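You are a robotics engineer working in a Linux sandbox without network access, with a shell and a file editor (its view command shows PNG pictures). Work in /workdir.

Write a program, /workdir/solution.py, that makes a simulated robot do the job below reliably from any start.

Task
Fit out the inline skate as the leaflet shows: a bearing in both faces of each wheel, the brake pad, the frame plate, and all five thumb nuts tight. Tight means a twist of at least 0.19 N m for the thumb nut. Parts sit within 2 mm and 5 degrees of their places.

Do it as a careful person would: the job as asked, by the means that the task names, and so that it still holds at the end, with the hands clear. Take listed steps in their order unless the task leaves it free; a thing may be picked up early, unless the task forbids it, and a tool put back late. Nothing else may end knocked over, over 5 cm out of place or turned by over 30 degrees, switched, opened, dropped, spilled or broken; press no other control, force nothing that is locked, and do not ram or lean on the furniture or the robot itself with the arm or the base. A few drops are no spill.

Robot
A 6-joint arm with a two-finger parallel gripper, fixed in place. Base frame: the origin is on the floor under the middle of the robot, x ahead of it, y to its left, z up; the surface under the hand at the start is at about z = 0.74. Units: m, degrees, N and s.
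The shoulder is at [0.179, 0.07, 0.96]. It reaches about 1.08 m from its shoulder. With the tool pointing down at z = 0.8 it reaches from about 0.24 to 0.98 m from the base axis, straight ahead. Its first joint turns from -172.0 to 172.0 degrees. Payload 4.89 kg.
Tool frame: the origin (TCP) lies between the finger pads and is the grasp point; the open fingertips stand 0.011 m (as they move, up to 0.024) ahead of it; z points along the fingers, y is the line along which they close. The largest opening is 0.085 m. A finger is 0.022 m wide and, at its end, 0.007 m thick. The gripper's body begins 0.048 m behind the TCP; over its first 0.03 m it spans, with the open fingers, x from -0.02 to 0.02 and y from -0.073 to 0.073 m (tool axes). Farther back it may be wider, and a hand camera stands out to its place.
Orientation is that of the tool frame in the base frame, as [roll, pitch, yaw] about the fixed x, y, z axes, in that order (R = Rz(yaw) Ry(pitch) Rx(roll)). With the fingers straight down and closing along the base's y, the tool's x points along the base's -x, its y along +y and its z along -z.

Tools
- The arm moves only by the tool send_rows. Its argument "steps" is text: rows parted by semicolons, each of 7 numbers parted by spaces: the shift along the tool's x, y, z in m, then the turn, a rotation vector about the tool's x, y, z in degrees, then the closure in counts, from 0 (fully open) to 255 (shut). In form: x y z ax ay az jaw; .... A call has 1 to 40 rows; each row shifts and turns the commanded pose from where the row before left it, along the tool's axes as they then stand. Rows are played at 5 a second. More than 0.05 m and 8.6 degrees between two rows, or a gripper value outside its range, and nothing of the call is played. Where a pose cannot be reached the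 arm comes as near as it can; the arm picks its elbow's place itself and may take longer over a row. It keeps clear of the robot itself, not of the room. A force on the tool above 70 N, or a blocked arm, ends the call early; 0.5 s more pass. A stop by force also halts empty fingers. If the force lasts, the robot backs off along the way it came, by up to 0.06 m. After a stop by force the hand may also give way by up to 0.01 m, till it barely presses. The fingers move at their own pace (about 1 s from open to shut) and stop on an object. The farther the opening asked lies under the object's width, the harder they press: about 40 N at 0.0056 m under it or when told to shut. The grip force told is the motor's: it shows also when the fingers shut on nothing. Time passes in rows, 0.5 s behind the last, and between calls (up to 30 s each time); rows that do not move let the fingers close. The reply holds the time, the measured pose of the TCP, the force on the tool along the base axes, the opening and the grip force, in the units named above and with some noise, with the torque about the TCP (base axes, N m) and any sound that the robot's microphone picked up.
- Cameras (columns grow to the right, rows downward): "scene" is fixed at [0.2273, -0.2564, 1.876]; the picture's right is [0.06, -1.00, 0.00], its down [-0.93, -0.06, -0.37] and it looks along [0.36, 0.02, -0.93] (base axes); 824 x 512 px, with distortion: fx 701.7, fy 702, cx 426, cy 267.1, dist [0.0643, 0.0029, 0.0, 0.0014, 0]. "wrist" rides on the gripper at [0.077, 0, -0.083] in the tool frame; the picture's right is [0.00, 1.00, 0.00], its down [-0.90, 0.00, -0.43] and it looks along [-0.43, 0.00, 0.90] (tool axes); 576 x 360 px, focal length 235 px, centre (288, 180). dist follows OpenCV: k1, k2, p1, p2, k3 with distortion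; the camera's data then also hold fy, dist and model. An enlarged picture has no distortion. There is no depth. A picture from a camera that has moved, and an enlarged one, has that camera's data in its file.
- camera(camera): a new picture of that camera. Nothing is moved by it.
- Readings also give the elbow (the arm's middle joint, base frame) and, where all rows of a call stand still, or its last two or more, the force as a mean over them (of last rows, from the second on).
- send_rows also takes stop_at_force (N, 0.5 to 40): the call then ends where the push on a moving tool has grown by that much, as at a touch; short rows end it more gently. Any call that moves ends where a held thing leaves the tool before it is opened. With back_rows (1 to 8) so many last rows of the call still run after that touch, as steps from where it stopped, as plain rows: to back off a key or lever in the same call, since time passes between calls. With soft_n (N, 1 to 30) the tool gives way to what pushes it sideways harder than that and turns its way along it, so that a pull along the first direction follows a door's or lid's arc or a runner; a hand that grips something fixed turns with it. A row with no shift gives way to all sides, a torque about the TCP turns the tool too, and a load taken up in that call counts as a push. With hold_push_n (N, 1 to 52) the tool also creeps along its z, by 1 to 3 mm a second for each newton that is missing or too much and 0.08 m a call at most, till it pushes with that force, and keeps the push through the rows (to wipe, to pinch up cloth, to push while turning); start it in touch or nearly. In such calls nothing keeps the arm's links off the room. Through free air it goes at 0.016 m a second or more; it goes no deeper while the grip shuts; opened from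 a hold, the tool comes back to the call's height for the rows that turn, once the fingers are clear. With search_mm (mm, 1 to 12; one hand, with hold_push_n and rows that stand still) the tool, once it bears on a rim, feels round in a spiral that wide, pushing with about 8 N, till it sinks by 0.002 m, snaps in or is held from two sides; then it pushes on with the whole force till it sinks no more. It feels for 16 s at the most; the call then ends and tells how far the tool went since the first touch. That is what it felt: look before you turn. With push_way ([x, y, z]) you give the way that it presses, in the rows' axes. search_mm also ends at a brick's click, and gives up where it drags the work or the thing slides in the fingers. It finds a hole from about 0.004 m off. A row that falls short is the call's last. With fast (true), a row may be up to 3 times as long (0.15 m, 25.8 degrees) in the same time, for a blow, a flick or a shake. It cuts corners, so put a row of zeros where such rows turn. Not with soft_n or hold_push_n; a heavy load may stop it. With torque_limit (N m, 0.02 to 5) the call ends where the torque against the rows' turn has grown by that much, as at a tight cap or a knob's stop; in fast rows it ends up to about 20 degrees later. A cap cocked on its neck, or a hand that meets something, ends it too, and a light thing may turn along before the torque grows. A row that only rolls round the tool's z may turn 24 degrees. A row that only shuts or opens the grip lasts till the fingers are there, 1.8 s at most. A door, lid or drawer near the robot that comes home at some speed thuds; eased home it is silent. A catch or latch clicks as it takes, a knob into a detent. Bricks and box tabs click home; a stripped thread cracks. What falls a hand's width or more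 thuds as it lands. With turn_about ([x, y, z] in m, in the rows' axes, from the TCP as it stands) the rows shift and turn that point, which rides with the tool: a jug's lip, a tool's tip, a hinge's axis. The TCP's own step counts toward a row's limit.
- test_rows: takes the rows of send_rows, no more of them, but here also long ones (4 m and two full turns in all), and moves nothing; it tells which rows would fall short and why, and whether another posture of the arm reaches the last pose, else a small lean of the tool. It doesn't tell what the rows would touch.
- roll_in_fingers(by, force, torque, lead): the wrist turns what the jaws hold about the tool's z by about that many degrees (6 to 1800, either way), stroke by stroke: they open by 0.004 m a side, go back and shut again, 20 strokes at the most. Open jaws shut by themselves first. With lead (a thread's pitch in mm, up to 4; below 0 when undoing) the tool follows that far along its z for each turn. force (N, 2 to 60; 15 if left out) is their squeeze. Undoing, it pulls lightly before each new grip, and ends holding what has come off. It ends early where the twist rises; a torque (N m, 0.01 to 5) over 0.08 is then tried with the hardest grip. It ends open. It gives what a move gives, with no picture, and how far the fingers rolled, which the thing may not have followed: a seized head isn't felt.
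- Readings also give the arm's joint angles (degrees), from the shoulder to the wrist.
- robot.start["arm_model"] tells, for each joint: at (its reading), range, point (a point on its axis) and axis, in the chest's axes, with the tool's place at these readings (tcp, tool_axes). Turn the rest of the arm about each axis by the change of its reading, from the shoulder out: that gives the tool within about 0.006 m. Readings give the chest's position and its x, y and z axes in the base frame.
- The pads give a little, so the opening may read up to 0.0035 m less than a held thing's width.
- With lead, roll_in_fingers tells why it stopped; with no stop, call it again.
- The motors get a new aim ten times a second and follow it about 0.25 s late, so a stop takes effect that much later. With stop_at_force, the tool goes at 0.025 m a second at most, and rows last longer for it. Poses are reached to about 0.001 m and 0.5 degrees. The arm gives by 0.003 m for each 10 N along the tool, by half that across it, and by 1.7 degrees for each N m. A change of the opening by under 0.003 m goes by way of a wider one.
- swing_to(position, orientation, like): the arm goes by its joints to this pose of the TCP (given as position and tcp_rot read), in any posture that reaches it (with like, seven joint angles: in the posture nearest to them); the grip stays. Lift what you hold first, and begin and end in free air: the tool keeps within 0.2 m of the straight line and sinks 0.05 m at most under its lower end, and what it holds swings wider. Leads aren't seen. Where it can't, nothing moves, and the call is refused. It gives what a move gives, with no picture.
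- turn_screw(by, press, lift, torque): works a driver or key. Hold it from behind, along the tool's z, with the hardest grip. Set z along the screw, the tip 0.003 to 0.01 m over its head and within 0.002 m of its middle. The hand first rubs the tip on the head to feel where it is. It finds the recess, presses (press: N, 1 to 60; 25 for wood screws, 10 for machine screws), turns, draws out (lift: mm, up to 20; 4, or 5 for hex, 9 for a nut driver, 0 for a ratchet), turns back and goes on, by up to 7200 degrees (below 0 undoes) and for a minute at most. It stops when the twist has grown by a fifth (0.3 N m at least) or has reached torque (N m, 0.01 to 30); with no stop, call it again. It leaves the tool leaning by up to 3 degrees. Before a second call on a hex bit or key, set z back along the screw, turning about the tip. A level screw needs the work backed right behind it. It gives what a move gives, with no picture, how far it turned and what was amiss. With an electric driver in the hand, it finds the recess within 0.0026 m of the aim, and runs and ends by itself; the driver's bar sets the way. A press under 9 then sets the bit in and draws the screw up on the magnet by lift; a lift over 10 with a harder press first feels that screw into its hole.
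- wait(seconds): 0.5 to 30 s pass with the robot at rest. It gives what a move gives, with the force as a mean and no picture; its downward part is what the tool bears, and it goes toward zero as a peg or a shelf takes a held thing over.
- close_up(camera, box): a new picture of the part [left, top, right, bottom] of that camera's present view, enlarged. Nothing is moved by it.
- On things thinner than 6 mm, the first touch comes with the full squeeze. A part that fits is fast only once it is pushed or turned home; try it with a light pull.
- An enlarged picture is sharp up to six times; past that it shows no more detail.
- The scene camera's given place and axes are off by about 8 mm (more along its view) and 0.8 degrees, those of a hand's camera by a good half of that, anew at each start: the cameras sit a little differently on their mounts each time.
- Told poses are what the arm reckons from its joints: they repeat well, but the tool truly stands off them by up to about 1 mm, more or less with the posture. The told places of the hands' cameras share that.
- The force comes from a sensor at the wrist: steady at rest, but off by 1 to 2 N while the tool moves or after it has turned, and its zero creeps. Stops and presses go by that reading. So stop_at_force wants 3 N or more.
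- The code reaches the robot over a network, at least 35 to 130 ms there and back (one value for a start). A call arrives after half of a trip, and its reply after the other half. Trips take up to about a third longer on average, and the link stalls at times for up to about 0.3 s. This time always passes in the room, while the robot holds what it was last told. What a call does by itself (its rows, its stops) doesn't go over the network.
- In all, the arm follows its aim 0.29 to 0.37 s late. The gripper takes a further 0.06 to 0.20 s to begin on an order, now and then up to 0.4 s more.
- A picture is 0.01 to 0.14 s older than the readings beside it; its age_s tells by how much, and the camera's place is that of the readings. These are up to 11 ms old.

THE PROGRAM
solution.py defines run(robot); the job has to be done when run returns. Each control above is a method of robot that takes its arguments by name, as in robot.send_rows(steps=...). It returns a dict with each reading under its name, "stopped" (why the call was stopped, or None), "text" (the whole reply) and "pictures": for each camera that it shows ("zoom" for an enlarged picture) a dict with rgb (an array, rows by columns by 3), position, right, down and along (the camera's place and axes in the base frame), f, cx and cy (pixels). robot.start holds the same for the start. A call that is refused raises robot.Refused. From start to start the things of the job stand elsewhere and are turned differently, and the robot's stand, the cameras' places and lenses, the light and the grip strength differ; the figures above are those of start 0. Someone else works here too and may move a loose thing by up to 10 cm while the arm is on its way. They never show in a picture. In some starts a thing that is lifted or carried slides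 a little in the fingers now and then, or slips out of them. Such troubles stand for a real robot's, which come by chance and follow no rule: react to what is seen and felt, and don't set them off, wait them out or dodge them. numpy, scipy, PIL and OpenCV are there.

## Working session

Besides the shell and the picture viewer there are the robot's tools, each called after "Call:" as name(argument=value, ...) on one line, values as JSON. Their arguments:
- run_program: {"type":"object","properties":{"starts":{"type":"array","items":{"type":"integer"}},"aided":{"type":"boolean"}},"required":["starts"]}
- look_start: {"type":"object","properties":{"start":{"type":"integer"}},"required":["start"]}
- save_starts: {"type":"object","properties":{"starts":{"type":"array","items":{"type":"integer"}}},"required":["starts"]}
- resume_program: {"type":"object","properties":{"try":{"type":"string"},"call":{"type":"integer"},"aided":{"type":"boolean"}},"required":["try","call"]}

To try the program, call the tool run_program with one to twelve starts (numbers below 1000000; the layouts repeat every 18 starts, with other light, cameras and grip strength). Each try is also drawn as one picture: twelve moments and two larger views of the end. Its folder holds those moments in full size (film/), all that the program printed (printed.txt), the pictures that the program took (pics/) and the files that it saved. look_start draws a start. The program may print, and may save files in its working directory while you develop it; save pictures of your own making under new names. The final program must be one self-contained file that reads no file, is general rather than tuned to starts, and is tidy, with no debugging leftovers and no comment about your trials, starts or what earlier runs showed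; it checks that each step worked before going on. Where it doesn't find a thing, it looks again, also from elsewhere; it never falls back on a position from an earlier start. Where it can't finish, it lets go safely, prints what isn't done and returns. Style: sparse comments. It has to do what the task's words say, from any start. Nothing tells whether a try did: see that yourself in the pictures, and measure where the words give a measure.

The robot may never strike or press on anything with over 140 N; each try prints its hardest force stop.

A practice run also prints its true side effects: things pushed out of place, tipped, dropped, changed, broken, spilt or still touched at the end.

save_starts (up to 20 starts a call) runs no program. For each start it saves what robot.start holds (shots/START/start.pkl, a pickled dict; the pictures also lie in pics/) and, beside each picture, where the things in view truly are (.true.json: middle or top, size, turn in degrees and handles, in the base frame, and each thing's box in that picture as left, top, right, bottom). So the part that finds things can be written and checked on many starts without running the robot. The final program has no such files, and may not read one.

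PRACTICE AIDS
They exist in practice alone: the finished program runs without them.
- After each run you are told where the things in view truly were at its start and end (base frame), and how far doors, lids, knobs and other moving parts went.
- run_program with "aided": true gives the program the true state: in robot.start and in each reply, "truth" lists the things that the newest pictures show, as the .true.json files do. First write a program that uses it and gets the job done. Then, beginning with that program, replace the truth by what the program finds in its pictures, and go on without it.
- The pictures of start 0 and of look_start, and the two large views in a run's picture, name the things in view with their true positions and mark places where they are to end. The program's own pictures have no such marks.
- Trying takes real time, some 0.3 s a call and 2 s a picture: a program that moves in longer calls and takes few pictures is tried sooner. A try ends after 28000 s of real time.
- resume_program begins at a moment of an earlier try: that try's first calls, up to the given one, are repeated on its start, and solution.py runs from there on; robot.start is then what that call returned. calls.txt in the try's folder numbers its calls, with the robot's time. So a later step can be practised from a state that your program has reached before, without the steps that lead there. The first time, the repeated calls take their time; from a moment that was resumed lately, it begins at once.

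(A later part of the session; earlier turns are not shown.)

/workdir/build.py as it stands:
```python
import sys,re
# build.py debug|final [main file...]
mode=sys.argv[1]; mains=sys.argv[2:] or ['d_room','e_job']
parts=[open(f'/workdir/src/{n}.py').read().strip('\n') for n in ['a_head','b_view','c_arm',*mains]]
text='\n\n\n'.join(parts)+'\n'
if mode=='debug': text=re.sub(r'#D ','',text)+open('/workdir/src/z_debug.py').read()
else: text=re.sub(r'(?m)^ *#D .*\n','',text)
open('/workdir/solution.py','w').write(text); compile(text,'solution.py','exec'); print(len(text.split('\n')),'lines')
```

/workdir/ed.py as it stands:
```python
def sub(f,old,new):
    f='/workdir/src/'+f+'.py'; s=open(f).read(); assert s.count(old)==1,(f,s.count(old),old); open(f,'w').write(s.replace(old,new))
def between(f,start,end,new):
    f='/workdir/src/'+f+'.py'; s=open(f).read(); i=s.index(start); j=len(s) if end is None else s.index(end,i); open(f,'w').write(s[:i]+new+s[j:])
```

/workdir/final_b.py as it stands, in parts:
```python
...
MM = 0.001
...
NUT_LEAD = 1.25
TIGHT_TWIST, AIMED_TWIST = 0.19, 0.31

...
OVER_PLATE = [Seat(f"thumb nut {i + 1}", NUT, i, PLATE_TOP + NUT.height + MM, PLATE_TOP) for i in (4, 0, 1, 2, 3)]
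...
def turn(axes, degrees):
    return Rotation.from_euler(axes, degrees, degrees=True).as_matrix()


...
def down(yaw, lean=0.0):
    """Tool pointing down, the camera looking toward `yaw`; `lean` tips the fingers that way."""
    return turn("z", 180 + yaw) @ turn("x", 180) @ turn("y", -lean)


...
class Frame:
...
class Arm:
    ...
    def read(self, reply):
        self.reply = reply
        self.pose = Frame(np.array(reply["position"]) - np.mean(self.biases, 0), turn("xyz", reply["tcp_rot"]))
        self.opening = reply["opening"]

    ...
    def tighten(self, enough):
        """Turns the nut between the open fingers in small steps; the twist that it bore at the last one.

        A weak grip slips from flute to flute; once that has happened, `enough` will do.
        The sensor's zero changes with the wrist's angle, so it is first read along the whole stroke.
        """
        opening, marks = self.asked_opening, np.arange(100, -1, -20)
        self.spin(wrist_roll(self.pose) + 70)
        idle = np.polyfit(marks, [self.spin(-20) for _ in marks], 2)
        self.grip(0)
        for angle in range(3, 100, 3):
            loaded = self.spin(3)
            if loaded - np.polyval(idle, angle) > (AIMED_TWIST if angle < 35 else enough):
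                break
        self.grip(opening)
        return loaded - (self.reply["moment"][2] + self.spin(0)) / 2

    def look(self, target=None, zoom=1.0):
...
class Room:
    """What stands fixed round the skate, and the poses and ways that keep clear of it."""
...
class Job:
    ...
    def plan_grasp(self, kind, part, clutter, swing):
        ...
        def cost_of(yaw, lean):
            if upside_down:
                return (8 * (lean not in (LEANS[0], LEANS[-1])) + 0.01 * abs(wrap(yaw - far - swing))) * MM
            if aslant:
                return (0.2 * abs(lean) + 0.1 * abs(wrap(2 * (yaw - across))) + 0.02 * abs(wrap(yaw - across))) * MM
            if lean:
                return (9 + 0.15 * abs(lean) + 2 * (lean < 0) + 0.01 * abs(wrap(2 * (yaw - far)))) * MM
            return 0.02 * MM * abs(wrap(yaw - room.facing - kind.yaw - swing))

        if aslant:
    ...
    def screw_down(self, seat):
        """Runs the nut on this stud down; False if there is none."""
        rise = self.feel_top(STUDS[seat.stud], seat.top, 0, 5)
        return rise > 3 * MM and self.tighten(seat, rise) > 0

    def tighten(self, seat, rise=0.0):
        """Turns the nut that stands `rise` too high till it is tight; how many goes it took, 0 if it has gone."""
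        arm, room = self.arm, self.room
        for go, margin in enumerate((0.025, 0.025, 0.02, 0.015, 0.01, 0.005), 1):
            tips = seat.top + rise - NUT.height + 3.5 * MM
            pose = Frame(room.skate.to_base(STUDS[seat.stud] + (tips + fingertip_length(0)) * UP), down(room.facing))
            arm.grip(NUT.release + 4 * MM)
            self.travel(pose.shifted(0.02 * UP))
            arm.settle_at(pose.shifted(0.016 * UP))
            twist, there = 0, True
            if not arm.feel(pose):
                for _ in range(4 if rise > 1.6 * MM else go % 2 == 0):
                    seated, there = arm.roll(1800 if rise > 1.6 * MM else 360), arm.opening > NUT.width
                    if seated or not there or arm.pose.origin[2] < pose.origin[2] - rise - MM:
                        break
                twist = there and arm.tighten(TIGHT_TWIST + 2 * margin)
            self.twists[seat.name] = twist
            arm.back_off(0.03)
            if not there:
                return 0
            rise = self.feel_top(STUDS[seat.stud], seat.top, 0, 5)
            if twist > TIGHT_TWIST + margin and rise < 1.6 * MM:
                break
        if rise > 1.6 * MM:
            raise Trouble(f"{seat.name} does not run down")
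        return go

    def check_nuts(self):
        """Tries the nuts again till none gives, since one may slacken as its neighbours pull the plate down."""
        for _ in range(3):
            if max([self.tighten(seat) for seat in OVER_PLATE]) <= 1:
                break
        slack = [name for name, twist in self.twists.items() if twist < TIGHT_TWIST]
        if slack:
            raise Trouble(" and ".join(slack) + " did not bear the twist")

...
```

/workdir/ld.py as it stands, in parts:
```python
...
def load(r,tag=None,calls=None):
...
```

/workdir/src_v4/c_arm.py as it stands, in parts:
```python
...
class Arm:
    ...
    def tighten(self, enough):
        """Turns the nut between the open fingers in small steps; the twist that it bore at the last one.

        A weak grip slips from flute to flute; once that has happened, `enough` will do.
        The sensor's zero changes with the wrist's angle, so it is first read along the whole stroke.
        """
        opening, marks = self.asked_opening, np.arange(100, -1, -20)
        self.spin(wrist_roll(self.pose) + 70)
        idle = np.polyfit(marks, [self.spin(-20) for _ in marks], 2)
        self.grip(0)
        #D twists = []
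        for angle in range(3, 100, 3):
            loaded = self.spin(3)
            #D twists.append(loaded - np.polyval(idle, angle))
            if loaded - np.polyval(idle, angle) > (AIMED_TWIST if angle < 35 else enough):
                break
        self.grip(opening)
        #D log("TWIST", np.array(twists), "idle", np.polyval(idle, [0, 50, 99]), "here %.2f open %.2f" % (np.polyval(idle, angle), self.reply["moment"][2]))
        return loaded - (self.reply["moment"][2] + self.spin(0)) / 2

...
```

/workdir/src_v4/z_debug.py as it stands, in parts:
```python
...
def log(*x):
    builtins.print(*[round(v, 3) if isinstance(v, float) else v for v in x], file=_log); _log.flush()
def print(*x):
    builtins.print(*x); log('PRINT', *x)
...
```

View /workdir/runs/045_start401/film.png

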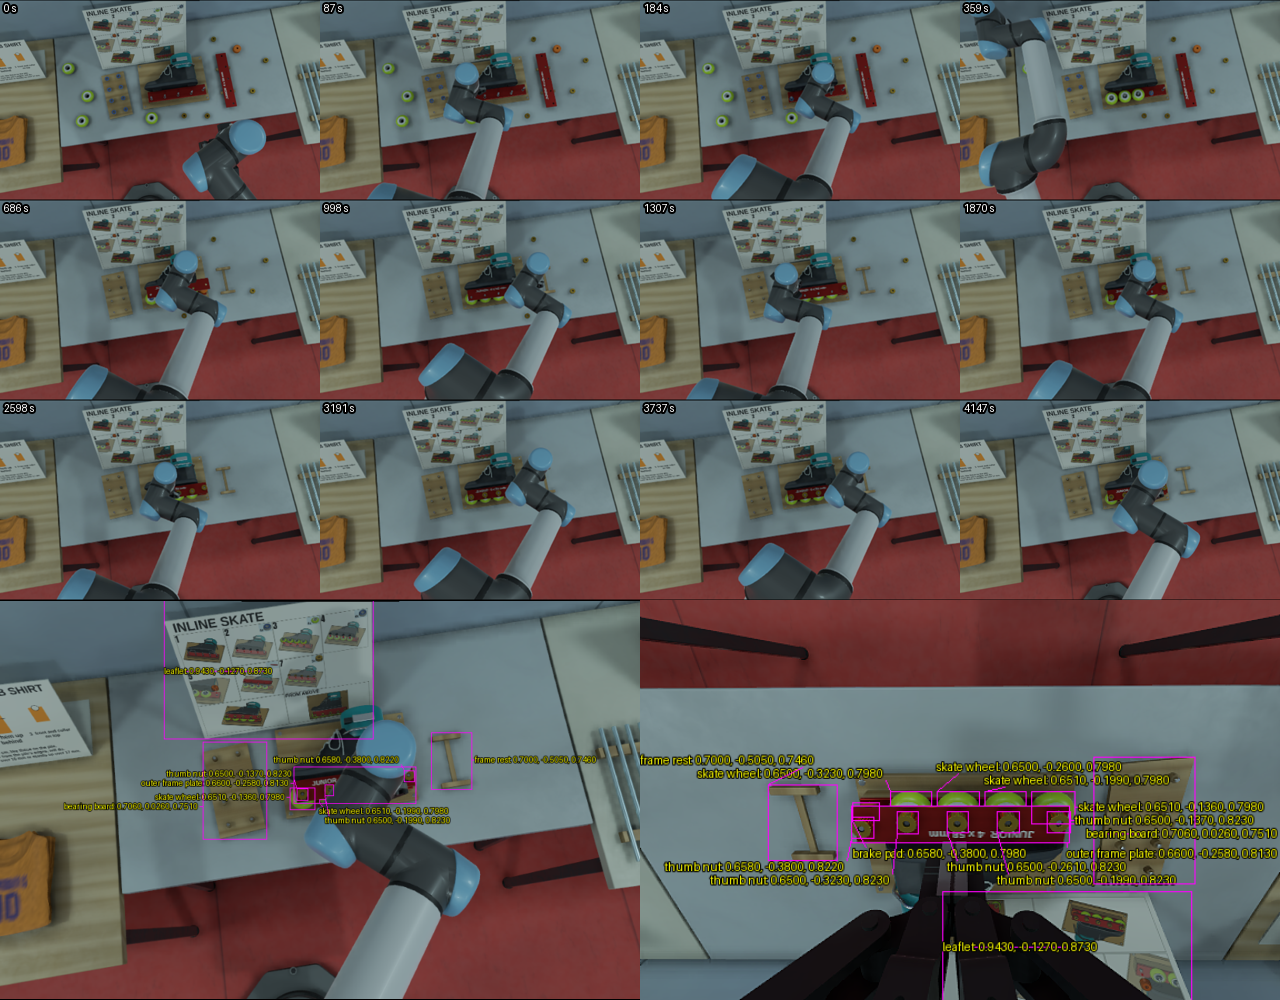

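```bash
cd /workdir && cp -r src src_v5 && python3 - <<'E'
from ed import *
sub('a_head','TIGHT_TWIST, AIMED_TWIST = 0.19, 0.31','LOOSE_TWIST, TIGHT_TWIST, AIMED_TWIST = 0.15, 0.19, 0.31')
sub('c_arm','''in small steps; the twist that it bore at the last one.''','''in small steps; the twist that it bore over the last flute.''')
sub('c_arm','''        #D twists = []
        for angle in range(3, 100, 3):
            loaded = self.spin(3)
            #D twists.append(loaded - np.polyval(idle, angle))
            if loaded - np.polyval(idle, angle) > (AIMED_TWIST if angle < 35 else enough):
                break
''','''        twists = []
        for angle in range(3, 100, 3):
            twists.append(self.spin(3) - np.polyval(idle, angle))
            if twists[-1] > (AIMED_TWIST if angle < 35 else enough):
                break
''')
sub('c_arm','''        return loaded - (self.reply["moment"][2] + self.spin(0)) / 2
''','''        drift = (self.reply["moment"][2] + self.spin(0)) / 2 - np.polyval(idle, angle)
        return max(twists[-11:]) - drift
''')
sub('e_job','''        return rise > 3 * MM and self.tighten(seat, rise) > 0
''','''        return rise > 3 * MM and bool(self.tighten(seat, rise))
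''')
sub('e_job','''till it is tight; how many goes it took, 0 if it has gone."""
        arm, room = self.arm, self.room
        for go, margin in enumerate((0.025, 0.025, 0.02, 0.015, 0.01, 0.005), 1):
''','''till it is tight; its twist at each go, none if it has gone."""
        arm, room, borne = self.arm, self.room, []
        for enough in TIGHT_TWIST + np.array([0.05, 0.05, 0.04, 0.03, 0.02, 0.01]):
''')
sub('e_job','''            twist, there = 0, True
            if not arm.feel(pose):
                for _ in range(4 if rise > 1.6 * MM else go % 2 == 0):
''','''            twist, there, loose = 0, True, bool(borne) and borne[-1] < LOOSE_TWIST
            if not arm.feel(pose):
                for _ in range(4 if rise > 1.6 * MM else int(loose)):
''')
sub('e_job','''arm.tighten(TIGHT_TWIST + 2 * margin)
            self.twists[seat.name] = twist
''','''arm.tighten(enough)
            self.twists[seat.name] = twist
            borne.append(twist)
''')
sub('e_job','''                return 0
''','''                return []
''')
sub('e_job','if twist > TIGHT_TWIST + margin and rise < 1.6 * MM:','if twist > enough - 0.01 and rise < 1.6 * MM:')
sub('e_job','''        return go
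''','''        return borne
''')
sub('e_job','''            if max([self.tighten(seat) for seat in OVER_PLATE]) <= 1:
''','''            if all([twist > LOOSE_TWIST for seat in OVER_PLATE for twist in self.tighten(seat)]):
''')
E
python3 build.py final && awk 'length>120' solution.py; cp solution.py final_c.py; diff final_b.py final_c.py; python3 - <<'E'
import re,types,numpy as np,solution as S
def curves(run):
    t=open(f'runs/{run}/log.txt').read().split('===== check nuts',1)[1]
    return [np.array(m.split(),float) for m in re.findall(r'TWIST \[([^\]]*)\]',t)]
class A(S.Arm):
    def __init__(s,C): s.C=list(C); s.jaw=140; s.pose=s.aim=S.Frame(np.array([.6,0,.85]),S.down(0)); s.opening=.037; s.reply={'moment':[0,0,0]}; s.cur=None; s.ev=[]
    def grip(s,w):
        s.cur=list(np.resize(s.C.pop(0),33)) if w==0 else None
        if w==0: s.ev.append('stroke')
    def spin(s,d): return s.cur.pop(0) if s.cur is not None else 0.
    def roll(s,d): s.ev.append(f'roll{d}'); return True
    def feel(s,*a,**k): return False
    settle_at=back_off=lambda s,*a: None
def trial(name,C):
    j=S.Job.__new__(S.Job); j.arm=A(C); j.twists={}; j.room=S.Room(S.Frame(np.array([.6,-.1,.74]),S.turn('z',-90))); j.travel=lambda p: None; j.feel_top=lambda *a: 0.
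    try: j.check_nuts(); r='ok'
    except S.Trouble as e: r=str(e)
    print(name,r,np.round(list(j.twists.values()),2),j.arm.ev)
C=curves('043_start309'); good=[np.array([.1,.2,.33])]*20
trial('gave',C[:2]+good); trial('weak',[C[5]*0.85]*6+good); trial('too weak',[C[5]*0.7]*6+good); trial('firm',good)
E
```

```text
1737 lines
50c50
< TIGHT_TWIST, AIMED_TWIST = 0.19, 0.31
---
> LOOSE_TWIST, TIGHT_TWIST, AIMED_TWIST = 0.15, 0.19, 0.31
756c756
<         """Turns the nut between the open fingers in small steps; the twist that it bore at the last one.
---
>         """Turns the nut between the open fingers in small steps; the twist that it bore over the last flute.
764a765
>         twists = []
766,767c767,768
<             loaded = self.spin(3)
<             if loaded - np.polyval(idle, angle) > (AIMED_TWIST if angle < 35 else enough):
---
>             twists.append(self.spin(3) - np.polyval(idle, angle))
>             if twists[-1] > (AIMED_TWIST if angle < 35 else enough):
770c771,772
<         return loaded - (self.reply["moment"][2] + self.spin(0)) / 2
---
>         drift = (self.reply["moment"][2] + self.spin(0)) / 2 - np.polyval(idle, angle)
>         return max(twists[-11:]) - drift
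1500c1502
<         return rise > 3 * MM and self.tighten(seat, rise) > 0
---
>         return rise > 3 * MM and bool(self.tighten(seat, rise))
1503,1505c1505,1507
<         """Turns the nut that stands `rise` too high till it is tight; how many goes it took, 0 if it has gone."""
<         arm, room = self.arm, self.room
<         for go, margin in enumerate((0.025, 0.025, 0.02, 0.015, 0.01, 0.005), 1):
---
>         """Turns the nut that stands `rise` too high till it is tight; its twist at each go, none if it has gone."""
>         arm, room, borne = self.arm, self.room, []
>         for enough in TIGHT_TWIST + np.array([0.05, 0.05, 0.04, 0.03, 0.02, 0.01]):
1511c1513
<             twist, there = 0, True
---
>             twist, there, loose = 0, True, bool(borne) and borne[-1] < LOOSE_TWIST
1513c1515
<                 for _ in range(4 if rise > 1.6 * MM else go % 2 == 0):
---
>                 for _ in range(4 if rise > 1.6 * MM else int(loose)):
1517c1519
<                 twist = there and arm.tighten(TIGHT_TWIST + 2 * margin)
---
>                 twist = there and arm.tighten(enough)
1518a1521
>             borne.append(twist)
1521c1524
<                 return 0
---
>                 return []
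1523c1526
<             if twist > TIGHT_TWIST + margin and rise < 1.6 * MM:
---
>             if twist > enough - 0.01 and rise < 1.6 * MM:
1527c1530
<         return go
---
>         return borne
1532c1535
<             if max([self.tighten(seat) for seat in OVER_PLATE]) <= 1:
---
>             if all([twist > LOOSE_TWIST for seat in OVER_PLATE for twist in self.tighten(seat)]):
gave ok [0.33 0.33 0.33 0.33 0.33] ['stroke', 'roll360', 'stroke', 'stroke', 'stroke', 'stroke', 'stroke', 'stroke', 'stroke', 'stroke', 'stroke', 'stroke']
weak ok [0.21 0.33 0.33 0.33 0.33] ['stroke', 'stroke', 'stroke', 'stroke', 'stroke', 'stroke', 'stroke', 'stroke', 'stroke', 'stroke']
too weak thumb nut 5 did not bear the twist [0.16 0.33 0.33 0.33 0.33] ['stroke', 'stroke', 'stroke', 'stroke', 'stroke', 'stroke', 'stroke', 'stroke', 'stroke', 'stroke']
firm ok [0.33 0.33 0.33 0.33 0.33] ['stroke', 'stroke', 'stroke', 'stroke', 'stroke']
```

Call:
run_program(starts=[414,403,407,420])

```text
start 414: the program ran to its end; ended at 2165 s after 905 calls; force stops 0; side effects: none; picture: runs/046_start414/film.png
truly, at the start (base frame, m): ball bearing middle [0.541, -0.04, 0.76], turned -82.0 degrees; ball bearing middle [0.549, -0.096, 0.76], turned -82.0 degrees; ball bearing middle [0.596, -0.033, 0.76], turned -82.0 degrees; ball bearing middle [0.604, -0.088, 0.76], turned -82.0 degrees; ball bearing middle [0.652, -0.025, 0.76], turned -82.0 degrees; ball bearing middle [0.66, -0.08, 0.76], turned -82.0 degrees; ball bearing middle [0.707, -0.017, 0.76], turned -82.0 degrees; ball bearing middle [0.715, -0.073, 0.76], turned -82.0 degrees; skate wheel middle [0.851, 0.171, 0.751], turned -152.0 degrees; skate wheel middle [0.58, 0.171, 0.751], turned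 70.0 degrees; skate wheel middle [0.67, 0.071, 0.751], turned -60.0 degrees; skate wheel middle [0.701, 0.162, 0.751], turned -7.0 degrees; brake pad middle [0.492, -0.468, 0.751], turned 2.0 degrees; outer frame plate middle [0.778, -0.58, 0.755], turned 14.0 degrees; thumb nut middle [0.507, -0.371, 0.747], turned -39.0 degrees; thumb nut middle [0.84, -0.677, 0.747], turned 168.0 degrees
truly, at the end (base frame, m): skate wheel middle [0.6, -0.373, 0.798], turned -163.0 degrees; skate wheel middle [0.6, -0.187, 0.798], turned 70.0 degrees; skate wheel middle [0.6, -0.25, 0.798], turned -61.0 degrees; skate wheel middle [0.6, -0.311, 0.798], turned -6.0 degrees; brake pad middle [0.608, -0.43, 0.798], turned 9.0 degrees; outer frame plate middle [0.611, -0.308, 0.813], turned -90.0 degrees; thumb nut middle [0.608, -0.43, 0.822], turned -137.0 degrees; thumb nut middle [0.6, -0.373, 0.823], turned 148.0 degrees; thumb nut middle [0.6, -0.187, 0.823], turned 31.0 degrees; thumb nut middle [0.6, -0.249, 0.823], turned -46.0 degrees; thumb nut middle [0.6, -0.311, 0.823], turned 143.0 degrees; bearing board middle [0.628, -0.056, 0.751], turned -82.0 degrees
The skate is fitted out; the nuts bore 0.28, 0.29, 0.28, 0.27, 0.23 N m.

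start 403: the program ran to its end; ended at 2128 s after 742 calls; force stops 0; side effects: none; picture: runs/046_start403/film.png
truly, at the start (base frame, m): ball bearing middle [0.526, 0.025, 0.76], turned -92.0 degrees; ball bearing middle [0.524, -0.031, 0.76], turned -92.0 degrees; ball bearing middle [0.582, 0.023, 0.76], turned -92.0 degrees; ball bearing middle [0.579, -0.033, 0.76], turned -92.0 degrees; ball bearing middle [0.638, 0.021, 0.76], turned -92.0 degrees; ball bearing middle [0.635, -0.035, 0.76], turned -92.0 degrees; ball bearing middle [0.694, 0.018, 0.76], turned -92.0 degrees; ball bearing middle [0.691, -0.037, 0.76], turned -92.0 degrees; skate wheel middle [0.582, 0.218, 0.751], turned -180.0 degrees; skate wheel middle [0.757, 0.212, 0.751], turned -111.0 degrees; skate wheel middle [0.708, 0.119, 0.751], turned 149.0 degrees; skate wheel middle [0.853, 0.233, 0.751], turned 98.0 degrees; brake pad middle [0.75, -0.611, 0.751], turned -124.0 degrees; outer frame plate middle [0.613, -0.472, 0.755], turned 2.0 degrees; thumb nut middle [0.493, -0.355, 0.747], turned 115.0 degrees; thumb nut middle [0.534, -0.631, 0.747], turned -1.0 degrees
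truly, at the end (base frame, m): skate wheel middle [0.6, -0.137, 0.798], turned 179.0 degrees; skate wheel middle [0.6, -0.261, 0.798], turned -111.0 degrees; skate wheel middle [0.6, -0.199, 0.798], turned 148.0 degrees; skate wheel middle [0.6, -0.323, 0.798], turned 98.0 degrees; brake pad middle [0.608, -0.38, 0.798], turned -114.0 degrees; outer frame plate middle [0.611, -0.258, 0.812], turned -90.0 degrees; thumb nut middle [0.608, -0.38, 0.822], turned 11.0 degrees; thumb nut middle [0.6, -0.137, 0.823], turned 130.0 degrees; thumb nut middle [0.6, -0.323, 0.823], turned 23.0 degrees; thumb nut middle [0.6, -0.199, 0.823], turned -24.0 degrees; thumb nut middle [0.6, -0.261, 0.823], turned -74.0 degrees; frame rest middle [0.613, -0.472, 0.746], turned 2.0 degrees; bearing board middle [0.609, -0.006, 0.751], turned -92.0 degrees; leaflet middle [0.894, -0.099, 0.873], turned -90.0 degrees
The skate is fitted out; the nuts bore 0.50, 0.44, 0.30, 0.44, 0.42 N m.

start 407: the program ran to its end; ended at 2120 s after 744 calls; force stops 0; side effects: none; picture: runs/046_start407/film.png
truly, at the start (base frame, m): ball bearing middle [0.78, -0.103, 0.76], turned -131.0 degrees; ball bearing middle [0.743, -0.145, 0.76], turned -131.0 degrees; ball bearing middle [0.822, -0.139, 0.76], turned -131.0 degrees; ball bearing middle [0.785, -0.182, 0.76], turned -131.0 degrees; ball bearing middle [0.864, -0.176, 0.76], turned -131.0 degrees; ball bearing middle [0.828, -0.218, 0.76], turned -131.0 degrees; ball bearing middle [0.907, -0.212, 0.76], turned -131.0 degrees; ball bearing middle [0.87, -0.255, 0.76], turned -131.0 degrees; skate wheel middle [0.543, -0.275, 0.751], turned -9.0 degrees; skate wheel middle [0.845, 0.037, 0.751], turned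 171.0 degrees; skate wheel middle [0.965, 0.028, 0.751], turned 128.0 degrees; skate wheel middle [1.009, -0.078, 0.751], turned -149.0 degrees; brake pad middle [0.544, -0.748, 0.751], turned -169.0 degrees; outer frame plate middle [0.419, -0.516, 0.755], turned -40.0 degrees; thumb nut middle [0.565, -0.619, 0.747], turned 141.0 degrees; thumb nut middle [0.437, -0.34, 0.747], turned 79.0 degrees
truly, at the end (base frame, m): skate wheel middle [0.681, -0.238, 0.798], turned 11.0 degrees; skate wheel middle [0.637, -0.283, 0.798], turned 172.0 degrees; skate wheel middle [0.593, -0.326, 0.798], turned 129.0 degrees; skate wheel middle [0.55, -0.37, 0.798], turned -142.0 degrees; brake pad middle [0.515, -0.416, 0.798], turned -166.0 degrees; outer frame plate middle [0.603, -0.332, 0.812], turned -135.0 degrees; thumb nut middle [0.549, -0.37, 0.823], turned 141.0 degrees; thumb nut middle [0.515, -0.416, 0.822], turned -21.0 degrees; thumb nut middle [0.681, -0.238, 0.822], turned -138.0 degrees; thumb nut middle [0.637, -0.282, 0.823], turned -51.0 degrees; thumb nut middle [0.593, -0.326, 0.823], turned 113.0 degrees; frame rest middle [0.419, -0.516, 0.746], turned -40.0 degrees; bearing board middle [0.825, -0.178, 0.751], turned -131.0 degrees; leaflet middle [0.897, -0.441, 0.873], turned -136.0 degrees
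The skate is fitted out; the nuts bore 0.39, 0.36, 0.49, 0.37, 0.36 N m.

start 420: the program ran to its end; ended at 2312 s after 920 calls; force stops 0; side effects: none; picture: runs/046_start420/film.png
truly, at the start (base frame, m): ball bearing middle [0.638, -0.053, 0.76], turned -134.0 degrees; ball bearing middle [0.599, -0.093, 0.76], turned -134.0 degrees; ball bearing middle [0.679, -0.092, 0.76], turned -134.0 degrees; ball bearing middle [0.64, -0.132, 0.76], turned -134.0 degrees; ball bearing middle [0.719, -0.131, 0.76], turned -134.0 degrees; ball bearing middle [0.68, -0.171, 0.76], turned -134.0 degrees; ball bearing middle [0.759, -0.17, 0.76], turned -134.0 degrees; ball bearing middle [0.72, -0.21, 0.76], turned -134.0 degrees; skate wheel middle [0.715, 0.111, 0.751], turned 114.0 degrees; skate wheel middle [0.783, -0.016, 0.751], turned 83.0 degrees; skate wheel middle [0.556, -0.011, 0.751], turned -5.0 degrees; skate wheel middle [0.903, -0.119, 0.751], turned 24.0 degrees; brake pad middle [0.308, -0.666, 0.751], turned -130.0 degrees; outer frame plate middle [0.318, -0.472, 0.755], turned -44.0 degrees; thumb nut middle [0.283, -0.302, 0.747], turned 153.0 degrees; thumb nut middle [0.091, -0.601, 0.747], turned -149.0 degrees
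truly, at the end (base frame, m): skate wheel middle [0.495, -0.211, 0.798], turned 114.0 degrees; skate wheel middle [0.452, -0.256, 0.798], turned 82.0 degrees; skate wheel middle [0.54, -0.168, 0.798], turned 3.0 degrees; skate wheel middle [0.408, -0.299, 0.798], turned -5.0 degrees; brake pad middle [0.373, -0.345, 0.798], turned -131.0 degrees; outer frame plate middle [0.461, -0.261, 0.813], turned -135.0 degrees; thumb nut middle [0.373, -0.345, 0.822], turned 49.0 degrees; thumb nut middle [0.496, -0.211, 0.823], turned -150.0 degrees; thumb nut middle [0.408, -0.299, 0.823], turned -165.0 degrees; thumb nut middle [0.54, -0.168, 0.823], turned 45.0 degrees; thumb nut middle [0.452, -0.255, 0.823], turned 164.0 degrees; frame rest middle [0.318, -0.472, 0.746], turned -44.0 degrees; bearing board middle [0.679, -0.132, 0.751], turned -134.0 degrees; leaflet middle [0.763, -0.367, 0.873], turned -135.0 degrees
The skate is fitted out; the nuts bore 0.37, 0.34, 0.32, 0.34, 0.24 N m.
```

```bash
cd /workdir && python3 - <<'E'
from PIL import Image, ImageDraw
R=['045_start410','045_start401','045_start405','045_start412','046_start414','046_start403','046_start407','046_start420']
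M=Image.new('RGB',(1600,1000))
for i,r in enumerate(R):
    im=Image.open(f'runs/{r}/film.png').crop((640,600,1280,1000)).resize((533,333)); ImageDraw.Draw(im).text((5,5),r,fill=(255,255,255)); M.paste(im,(i%3*533,i//3*333))
M.save('view/ends.png')
for r in R+['033_start106','033_start107']:
    L=[l.split() for l in open(f'runs/{r}/calls.txt')]
    cams=[(int(l[0]),float(l[1])) for l in L if l[3]=='camera']
    print(r,'cameras',len(cams),'close-ups',sum(l[3]=='close_up' for l in L),' '.join(f'{t:.0f}' for k,t in cams))
E
cmp solution.py final_c.py && echo same
```

```text
045_start410 cameras 30 close-ups 81 4 8 10 12 15 17 19 73 113 154 196 238 279 323 370 375 377 423 462 503 553 595 644 710 942 1186 1413 1435 1662 1685
045_start401 cameras 29 close-ups 83 4 8 10 12 15 17 19 72 108 149 189 229 270 313 360 409 444 484 524 566 589 669 727 1102 1345 1640 1668 1976 1999
045_start405 cameras 29 close-ups 75 5 9 12 14 17 19 21 78 117 160 204 248 293 334 384 433 475 518 562 606 643 662 730 974 1231 1253 1256 1488 1721
045_start412 cameras 31 close-ups 80 4 8 11 13 16 18 20 74 111 148 192 236 281 326 374 408 455 496 538 582 621 641 644 689 752 990 1234 1469 1496 1728 1755
046_start414 cameras 28 close-ups 77 4 8 10 13 15 17 19 73 112 148 191 234 273 318 366 412 452 492 533 574 627 688 927 1177 1410 1438 1662 1688
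046_start403 cameras 27 close-ups 75 6 9 12 15 17 20 22 76 118 162 206 252 299 343 393 442 484 526 570 615 640 694 757 1002 1251 1486 1721
046_start407 cameras 27 close-ups 74 5 9 12 14 16 19 21 77 119 162 201 245 288 333 380 405 452 494 531 574 620 665 726 964 1220 1464 1704
046_start420 cameras 30 close-ups 89 5 9 12 14 16 19 21 78 119 161 211 255 297 340 386 432 478 520 562 606 688 750 989 1245 1488 1726 1746 1749 1811 1857
033_start106 cameras 32 close-ups 86 4 8 11 13 15 18 20 76 118 160 203 246 287 333 381 416 462 502 544 583 626 668 732 961 968 970 1020 1244 1473 1500 1728 1754
033_start107 cameras 57 close-ups 92 4 8 10 12 15 17 20 75 116 158 202 246 287 331 377 387 389 392 394 396 402 432 456 502 543 584 627 629 631 634 636 643 645 647 649 651 653 655 661 663 665 667 669 671 673 680 718 759 820 1056 1286 1514 1747 1765 1767 1805 1840
same
```

View /workdir/view/ends.png

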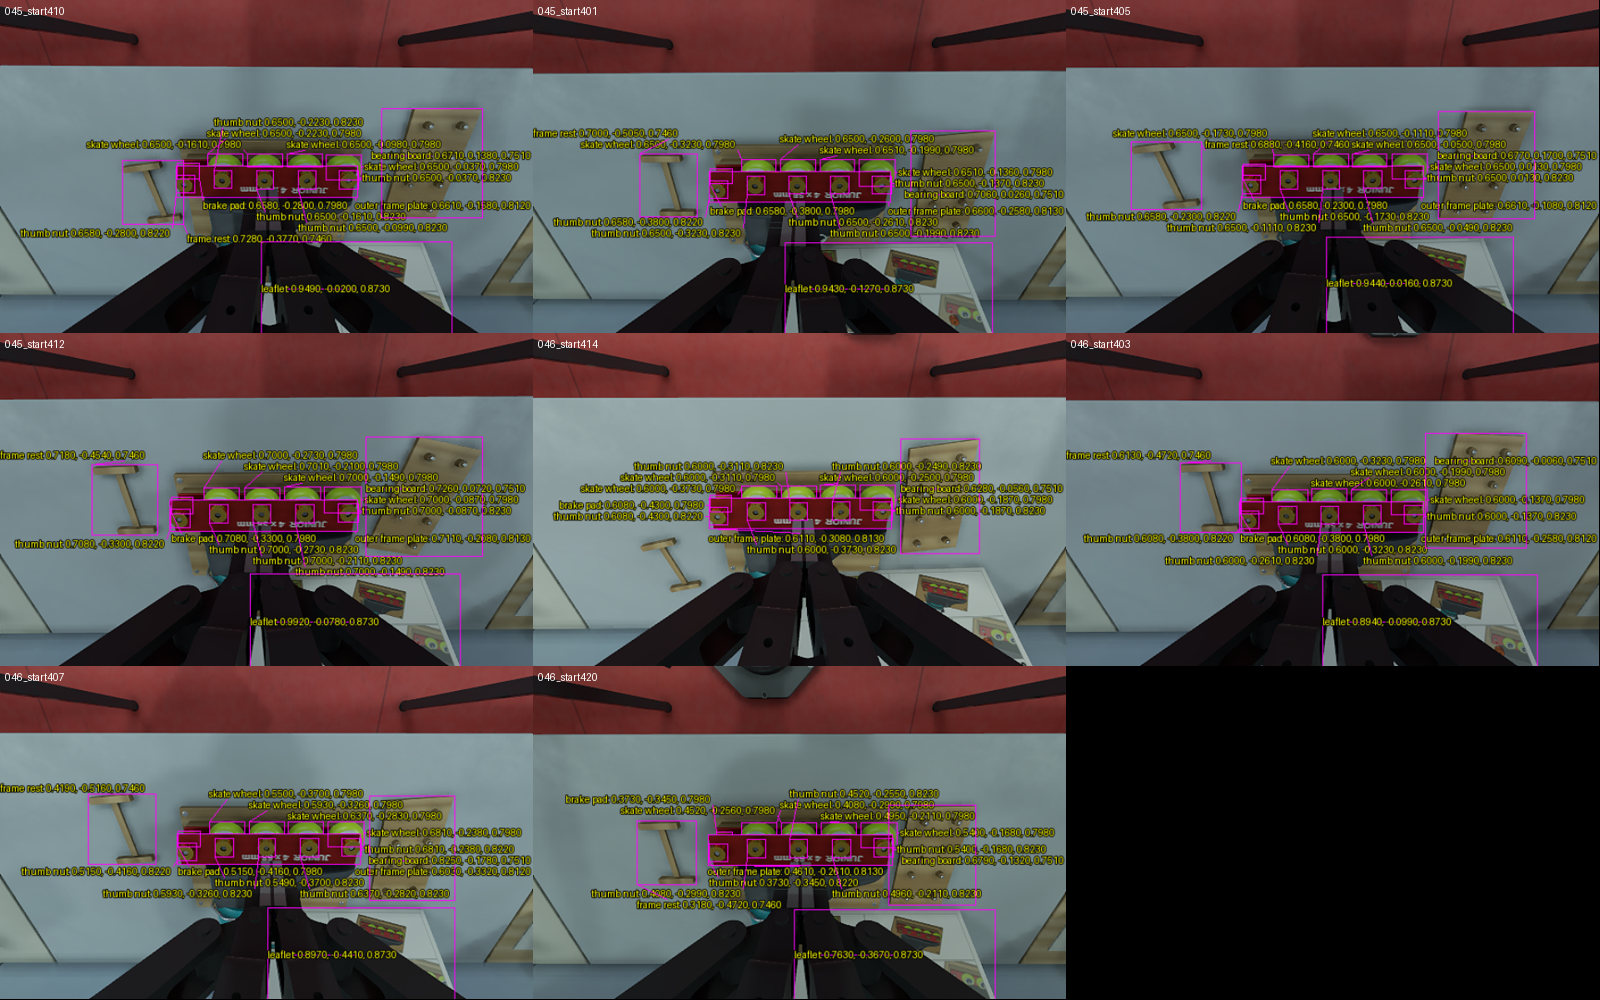

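Call:
run_program(starts=[408,415])

```text
start 408: the program ran to its end; ended at 2241 s after 863 calls; force stops 0; side effects: none; picture: runs/047_start408/film.png
truly, at the start (base frame, m): ball bearing middle [0.616, -0.017, 0.76], turned -90.0 degrees; ball bearing middle [0.616, -0.073, 0.76], turned -90.0 degrees; ball bearing middle [0.672, -0.017, 0.76], turned -90.0 degrees; ball bearing middle [0.672, -0.073, 0.76], turned -90.0 degrees; ball bearing middle [0.728, -0.017, 0.76], turned -90.0 degrees; ball bearing middle [0.728, -0.073, 0.76], turned -90.0 degrees; ball bearing middle [0.784, -0.017, 0.76], turned -90.0 degrees; ball bearing middle [0.784, -0.073, 0.76], turned -90.0 degrees; skate wheel middle [0.577, 0.191, 0.751], turned 47.0 degrees; skate wheel middle [0.56, -0.19, 0.751], turned -68.0 degrees; skate wheel middle [0.902, 0.108, 0.751], turned -111.0 degrees; skate wheel middle [0.74, 0.068, 0.751], turned -143.0 degrees; brake pad middle [0.642, -0.652, 0.751], turned 5.0 degrees; outer frame plate middle [0.743, -0.535, 0.755], turned -12.0 degrees; thumb nut middle [0.54, -0.666, 0.747], turned -169.0 degrees; thumb nut middle [0.562, -0.374, 0.747], turned 76.0 degrees
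truly, at the end (base frame, m): skate wheel middle [0.65, -0.249, 0.798], turned 49.0 degrees; skate wheel middle [0.65, -0.187, 0.798], turned -67.0 degrees; skate wheel middle [0.65, -0.373, 0.798], turned -124.0 degrees; skate wheel middle [0.65, -0.311, 0.798], turned -143.0 degrees; brake pad middle [0.658, -0.43, 0.798], turned -3.0 degrees; outer frame plate middle [0.661, -0.308, 0.812], turned -90.0 degrees; thumb nut middle [0.65, -0.187, 0.822], turned -93.0 degrees; thumb nut middle [0.658, -0.43, 0.822], turned -26.0 degrees; thumb nut middle [0.65, -0.311, 0.823], turned 40.0 degrees; thumb nut middle [0.65, -0.249, 0.823], turned -77.0 degrees; thumb nut middle [0.65, -0.373, 0.823], turned 60.0 degrees; frame rest middle [0.743, -0.535, 0.746], turned -12.0 degrees; bearing board middle [0.7, -0.045, 0.751], turned -90.0 degrees; leaflet middle [0.942, -0.165, 0.873], turned -91.0 degrees
The skate is fitted out; the nuts bore 0.34, 0.32, 0.33, 0.40, 0.41 N m.

start 415: the program ran to its end; ended at 2226 s after 866 calls; force stops 0; side effects: none; picture: runs/047_start415/film.png
truly, at the start (base frame, m): ball bearing middle [0.562, 0.064, 0.76], turned -89.0 degrees; ball bearing middle [0.563, 0.008, 0.76], turned -89.0 degrees; ball bearing middle [0.618, 0.065, 0.76], turned -89.0 degrees; ball bearing middle [0.619, 0.009, 0.76], turned -89.0 degrees; ball bearing middle [0.674, 0.066, 0.76], turned -89.0 degrees; ball bearing middle [0.675, 0.011, 0.76], turned -89.0 degrees; ball bearing middle [0.73, 0.068, 0.76], turned -89.0 degrees; ball bearing middle [0.731, 0.012, 0.76], turned -89.0 degrees; skate wheel middle [0.518, 0.142, 0.751], turned -90.0 degrees; skate wheel middle [0.596, 0.23, 0.751], turned -89.0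 degrees; skate wheel middle [0.679, 0.218, 0.751], turned 98.0 degrees; skate wheel middle [0.777, 0.272, 0.751], turned -120.0 degrees; brake pad middle [0.832, -0.499, 0.751], turned -67.0 degrees; outer frame plate middle [0.673, -0.425, 0.755], turned 4.0 degrees; thumb nut middle [0.719, -0.579, 0.747], turned -93.0 degrees; thumb nut middle [0.852, -0.571, 0.747], turned 63.0 degrees
truly, at the end (base frame, m): skate wheel middle [0.6, -0.087, 0.798], turned -95.0 degrees; skate wheel middle [0.6, -0.149, 0.798], turned -88.0 degrees; skate wheel middle [0.6, -0.211, 0.798], turned 98.0 degrees; skate wheel middle [0.6, -0.273, 0.798], turned -120.0 degrees; brake pad middle [0.608, -0.33, 0.798], turned -78.0 degrees; outer frame plate middle [0.611, -0.208, 0.812], turned -90.0 degrees; thumb nut middle [0.6, -0.149, 0.823], turned -93.0 degrees; thumb nut middle [0.6, -0.273, 0.823], turned 70.0 degrees; thumb nut middle [0.608, -0.33, 0.822], turned 169.0 degrees; thumb nut middle [0.6, -0.211, 0.823], turned -17.0 degrees; thumb nut middle [0.6, -0.087, 0.823], turned -129.0 degrees; frame rest middle [0.673, -0.425, 0.746], turned 4.0 degrees; bearing board middle [0.647, 0.038, 0.751], turned -89.0 degrees; leaflet middle [0.899, -0.07, 0.873], turned -90.0 degrees
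The skate is fitted out; the nuts bore 0.39, 0.33, 0.37, 0.32, 0.39 N m.
```

```bash
cd /workdir && ls runs/045_start410/pics | sed -n 1,6p && python3 - <<'E'
import glob,re,json,numpy as np
from PIL import Image, ImageDraw
R=['045_start410','045_start401','045_start405','045_start412','046_start414','046_start403','046_start407','046_start420','047_start408','047_start415']
tiles=[]
for r in R:
    L=[l.split() for l in open(f'runs/{r}/calls.txt')]
    cams=[float(l[1]) for l in L if l[3]=='camera']
    files=sorted(glob.glob(f'runs/{r}/pics/*_wrist.png'),key=lambda f:int(re.search(r'/(\d+)_w',f).group(1)))
    pos=[json.load(open(f[:-4]+'.json'))['position'] for f in files]
    off=len(files)-len(cams)
    print(r,len(cams),len(files),' '.join(f'{t:.0f}(z{p[2]-0.74:.2f})' for t,p in list(zip(cams,pos[off:]))[7:]) if off in(0,1) else ' '.join(f'{t:.0f}' for t in cams[7:]))
E
```

```text
000_scene.json
000_scene.png
000_wrist.json
000_wrist.png
003_wrist.json
003_wrist.png
045_start410 30 31 73(z0.25) 113(z0.25) 154(z0.24) 196(z0.24) 238(z0.24) 279(z0.24) 323(z0.24) 370(z0.24) 375(z0.24) 377(z0.24) 423(z0.24) 462(z0.24) 503(z0.24) 553(z0.24) 595(z0.24) 644(z0.44) 710(z0.23) 942(z0.23) 1186(z0.24) 1413(z0.24) 1435(z0.23) 1662(z0.23) 1685(z0.23)
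045_start401 29 30 72(z0.24) 108(z0.24) 149(z0.24) 189(z0.24) 229(z0.24) 270(z0.24) 313(z0.24) 360(z0.24) 409(z0.25) 444(z0.24) 484(z0.24) 524(z0.24) 566(z0.24) 589(z0.24) 669(z0.44) 727(z0.23) 1102(z0.23) 1345(z0.23) 1640(z0.23) 1668(z0.23) 1976(z0.24) 1999(z0.23)
045_start405 29 30 78(z0.24) 117(z0.24) 160(z0.24) 204(z0.24) 248(z0.24) 293(z0.24) 334(z0.24) 384(z0.24) 433(z0.24) 475(z0.24) 518(z0.24) 562(z0.25) 606(z0.24) 643(z0.44) 662(z0.42) 730(z0.23) 974(z0.23) 1231(z0.23) 1253(z0.32) 1256(z0.23) 1488(z0.23) 1721(z0.23)
045_start412 31 32 74(z0.24) 111(z0.25) 148(z0.24) 192(z0.25) 236(z0.24) 281(z0.24) 326(z0.24) 374(z0.24) 408(z0.24) 455(z0.24) 496(z0.24) 538(z0.24) 582(z0.24) 621(z0.24) 641(z0.32) 644(z0.24) 689(z0.44) 752(z0.23) 990(z0.23) 1234(z0.23) 1469(z0.24) 1496(z0.23) 1728(z0.23) 1755(z0.23)
046_start414 28 29 73(z0.24) 112(z0.24) 148(z0.24) 191(z0.24) 234(z0.24) 273(z0.24) 318(z0.24) 366(z0.24) 412(z0.24) 452(z0.24) 492(z0.24) 533(z0.24) 574(z0.24) 627(z0.44) 688(z0.23) 927(z0.23) 1177(z0.23) 1410(z0.23) 1438(z0.23) 1662(z0.24) 1688(z0.23)
046_start403 27 28 76(z0.25) 118(z0.25) 162(z0.24) 206(z0.24) 252(z0.24) 299(z0.24) 343(z0.24) 393(z0.24) 442(z0.24) 484(z0.24) 526(z0.24) 570(z0.25) 615(z0.24) 640(z0.24) 694(z0.44) 757(z0.23) 1002(z0.23) 1251(z0.23) 1486(z0.23) 1721(z0.23)
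046_start407 27 28 77(z0.24) 119(z0.24) 162(z0.24) 201(z0.24) 245(z0.24) 288(z0.24) 333(z0.24) 380(z0.24) 405(z0.24) 452(z0.25) 494(z0.24) 531(z0.24) 574(z0.24) 620(z0.24) 665(z0.44) 726(z0.23) 964(z0.24) 1220(z0.23) 1464(z0.23) 1704(z0.23)
046_start420 30 31 78(z0.24) 119(z0.24) 161(z0.25) 211(z0.24) 255(z0.24) 297(z0.24) 340(z0.24) 386(z0.24) 432(z0.24) 478(z0.24) 520(z0.24) 562(z0.24) 606(z0.24) 688(z0.44) 750(z0.23) 989(z0.23) 1245(z0.23) 1488(z0.23) 1726(z0.23) 1746(z0.32) 1749(z0.23) 1811(z0.23) 1857(z0.23)
047_start408 32 33 77(z0.24) 119(z0.24) 161(z0.24) 204(z0.25) 247(z0.24) 290(z0.24) 337(z0.24) 385(z0.24) 390(z0.24) 396(z0.24) 424(z0.24) 471(z0.25) 508(z0.25) 550(z0.24) 589(z0.24) 632(z0.24) 675(z0.44) 742(z0.23) 1026(z0.23) 1301(z0.23) 1325(z0.23) 1557(z0.23) 1582(z0.23) 1814(z0.23) 1841(z0.24)
047_start415 30 31 74(z0.24) 110(z0.24) 152(z0.24) 195(z0.24) 238(z0.24) 278(z0.24) 323(z0.24) 373(z0.24) 419(z0.24) 461(z0.24) 502(z0.24) 545(z0.24) 589(z0.24) 613(z0.24) 696(z0.24) 746(z0.44) 809(z0.23) 1051(z0.23) 1307(z0.23) 1533(z0.23) 1556(z0.23) 1788(z0.24) 1812(z0.23)
```

```bash
cd /workdir && python3 - <<'E'
import glob,re
from PIL import Image, ImageDraw
W=[('045_start405',(643,662,1253)),('045_start412',(621,641,644)),('046_start420',(1726,1746,1749)),('045_start410',(370,375,377))]
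M=Image.new('RGB',(576*3,360*4))
for j,(r,ts) in enumerate(W):
    L=[l.split() for l in open(f'runs/{r}/calls.txt')]
    cams=[float(l[1]) for l in L if l[3]=='camera']
    files=sorted(glob.glob(f'runs/{r}/pics/*_wrist.png'),key=lambda f:int(re.search(r'/(\d+)_w',f).group(1)))[1:]
    for i,t in enumerate(ts):
        k=min(range(len(cams)),key=lambda k:abs(cams[k]-t)); im=Image.open(files[k]).convert('RGB').resize((576,360)); ImageDraw.Draw(im).text((5,5),f'{r} {t}s',fill=(255,255,0)); M.paste(im,(i*576,j*360))
M.save('view/slips.png')
E
cmp solution.py final_c.py && echo "solution.py is the tried file"; awk 'length>120' solution.py | wc -l; grep -n -i -E "#D|\btruth\b|pickle|\bopen\(|\btrial|\bdebug|start ?[0-9]" solution.py; grep -n "^import\|^from" solution.py; grep -c "#" solution.py
```

```text
solution.py is the tried file
0
2:import copy
3:from dataclasses import dataclass, replace
5:import cv2
6:import numpy as np
7:from scipy import ndimage
8:from scipy.optimize import least_squares
9:from scipy.spatial.transform import Rotation
36
```

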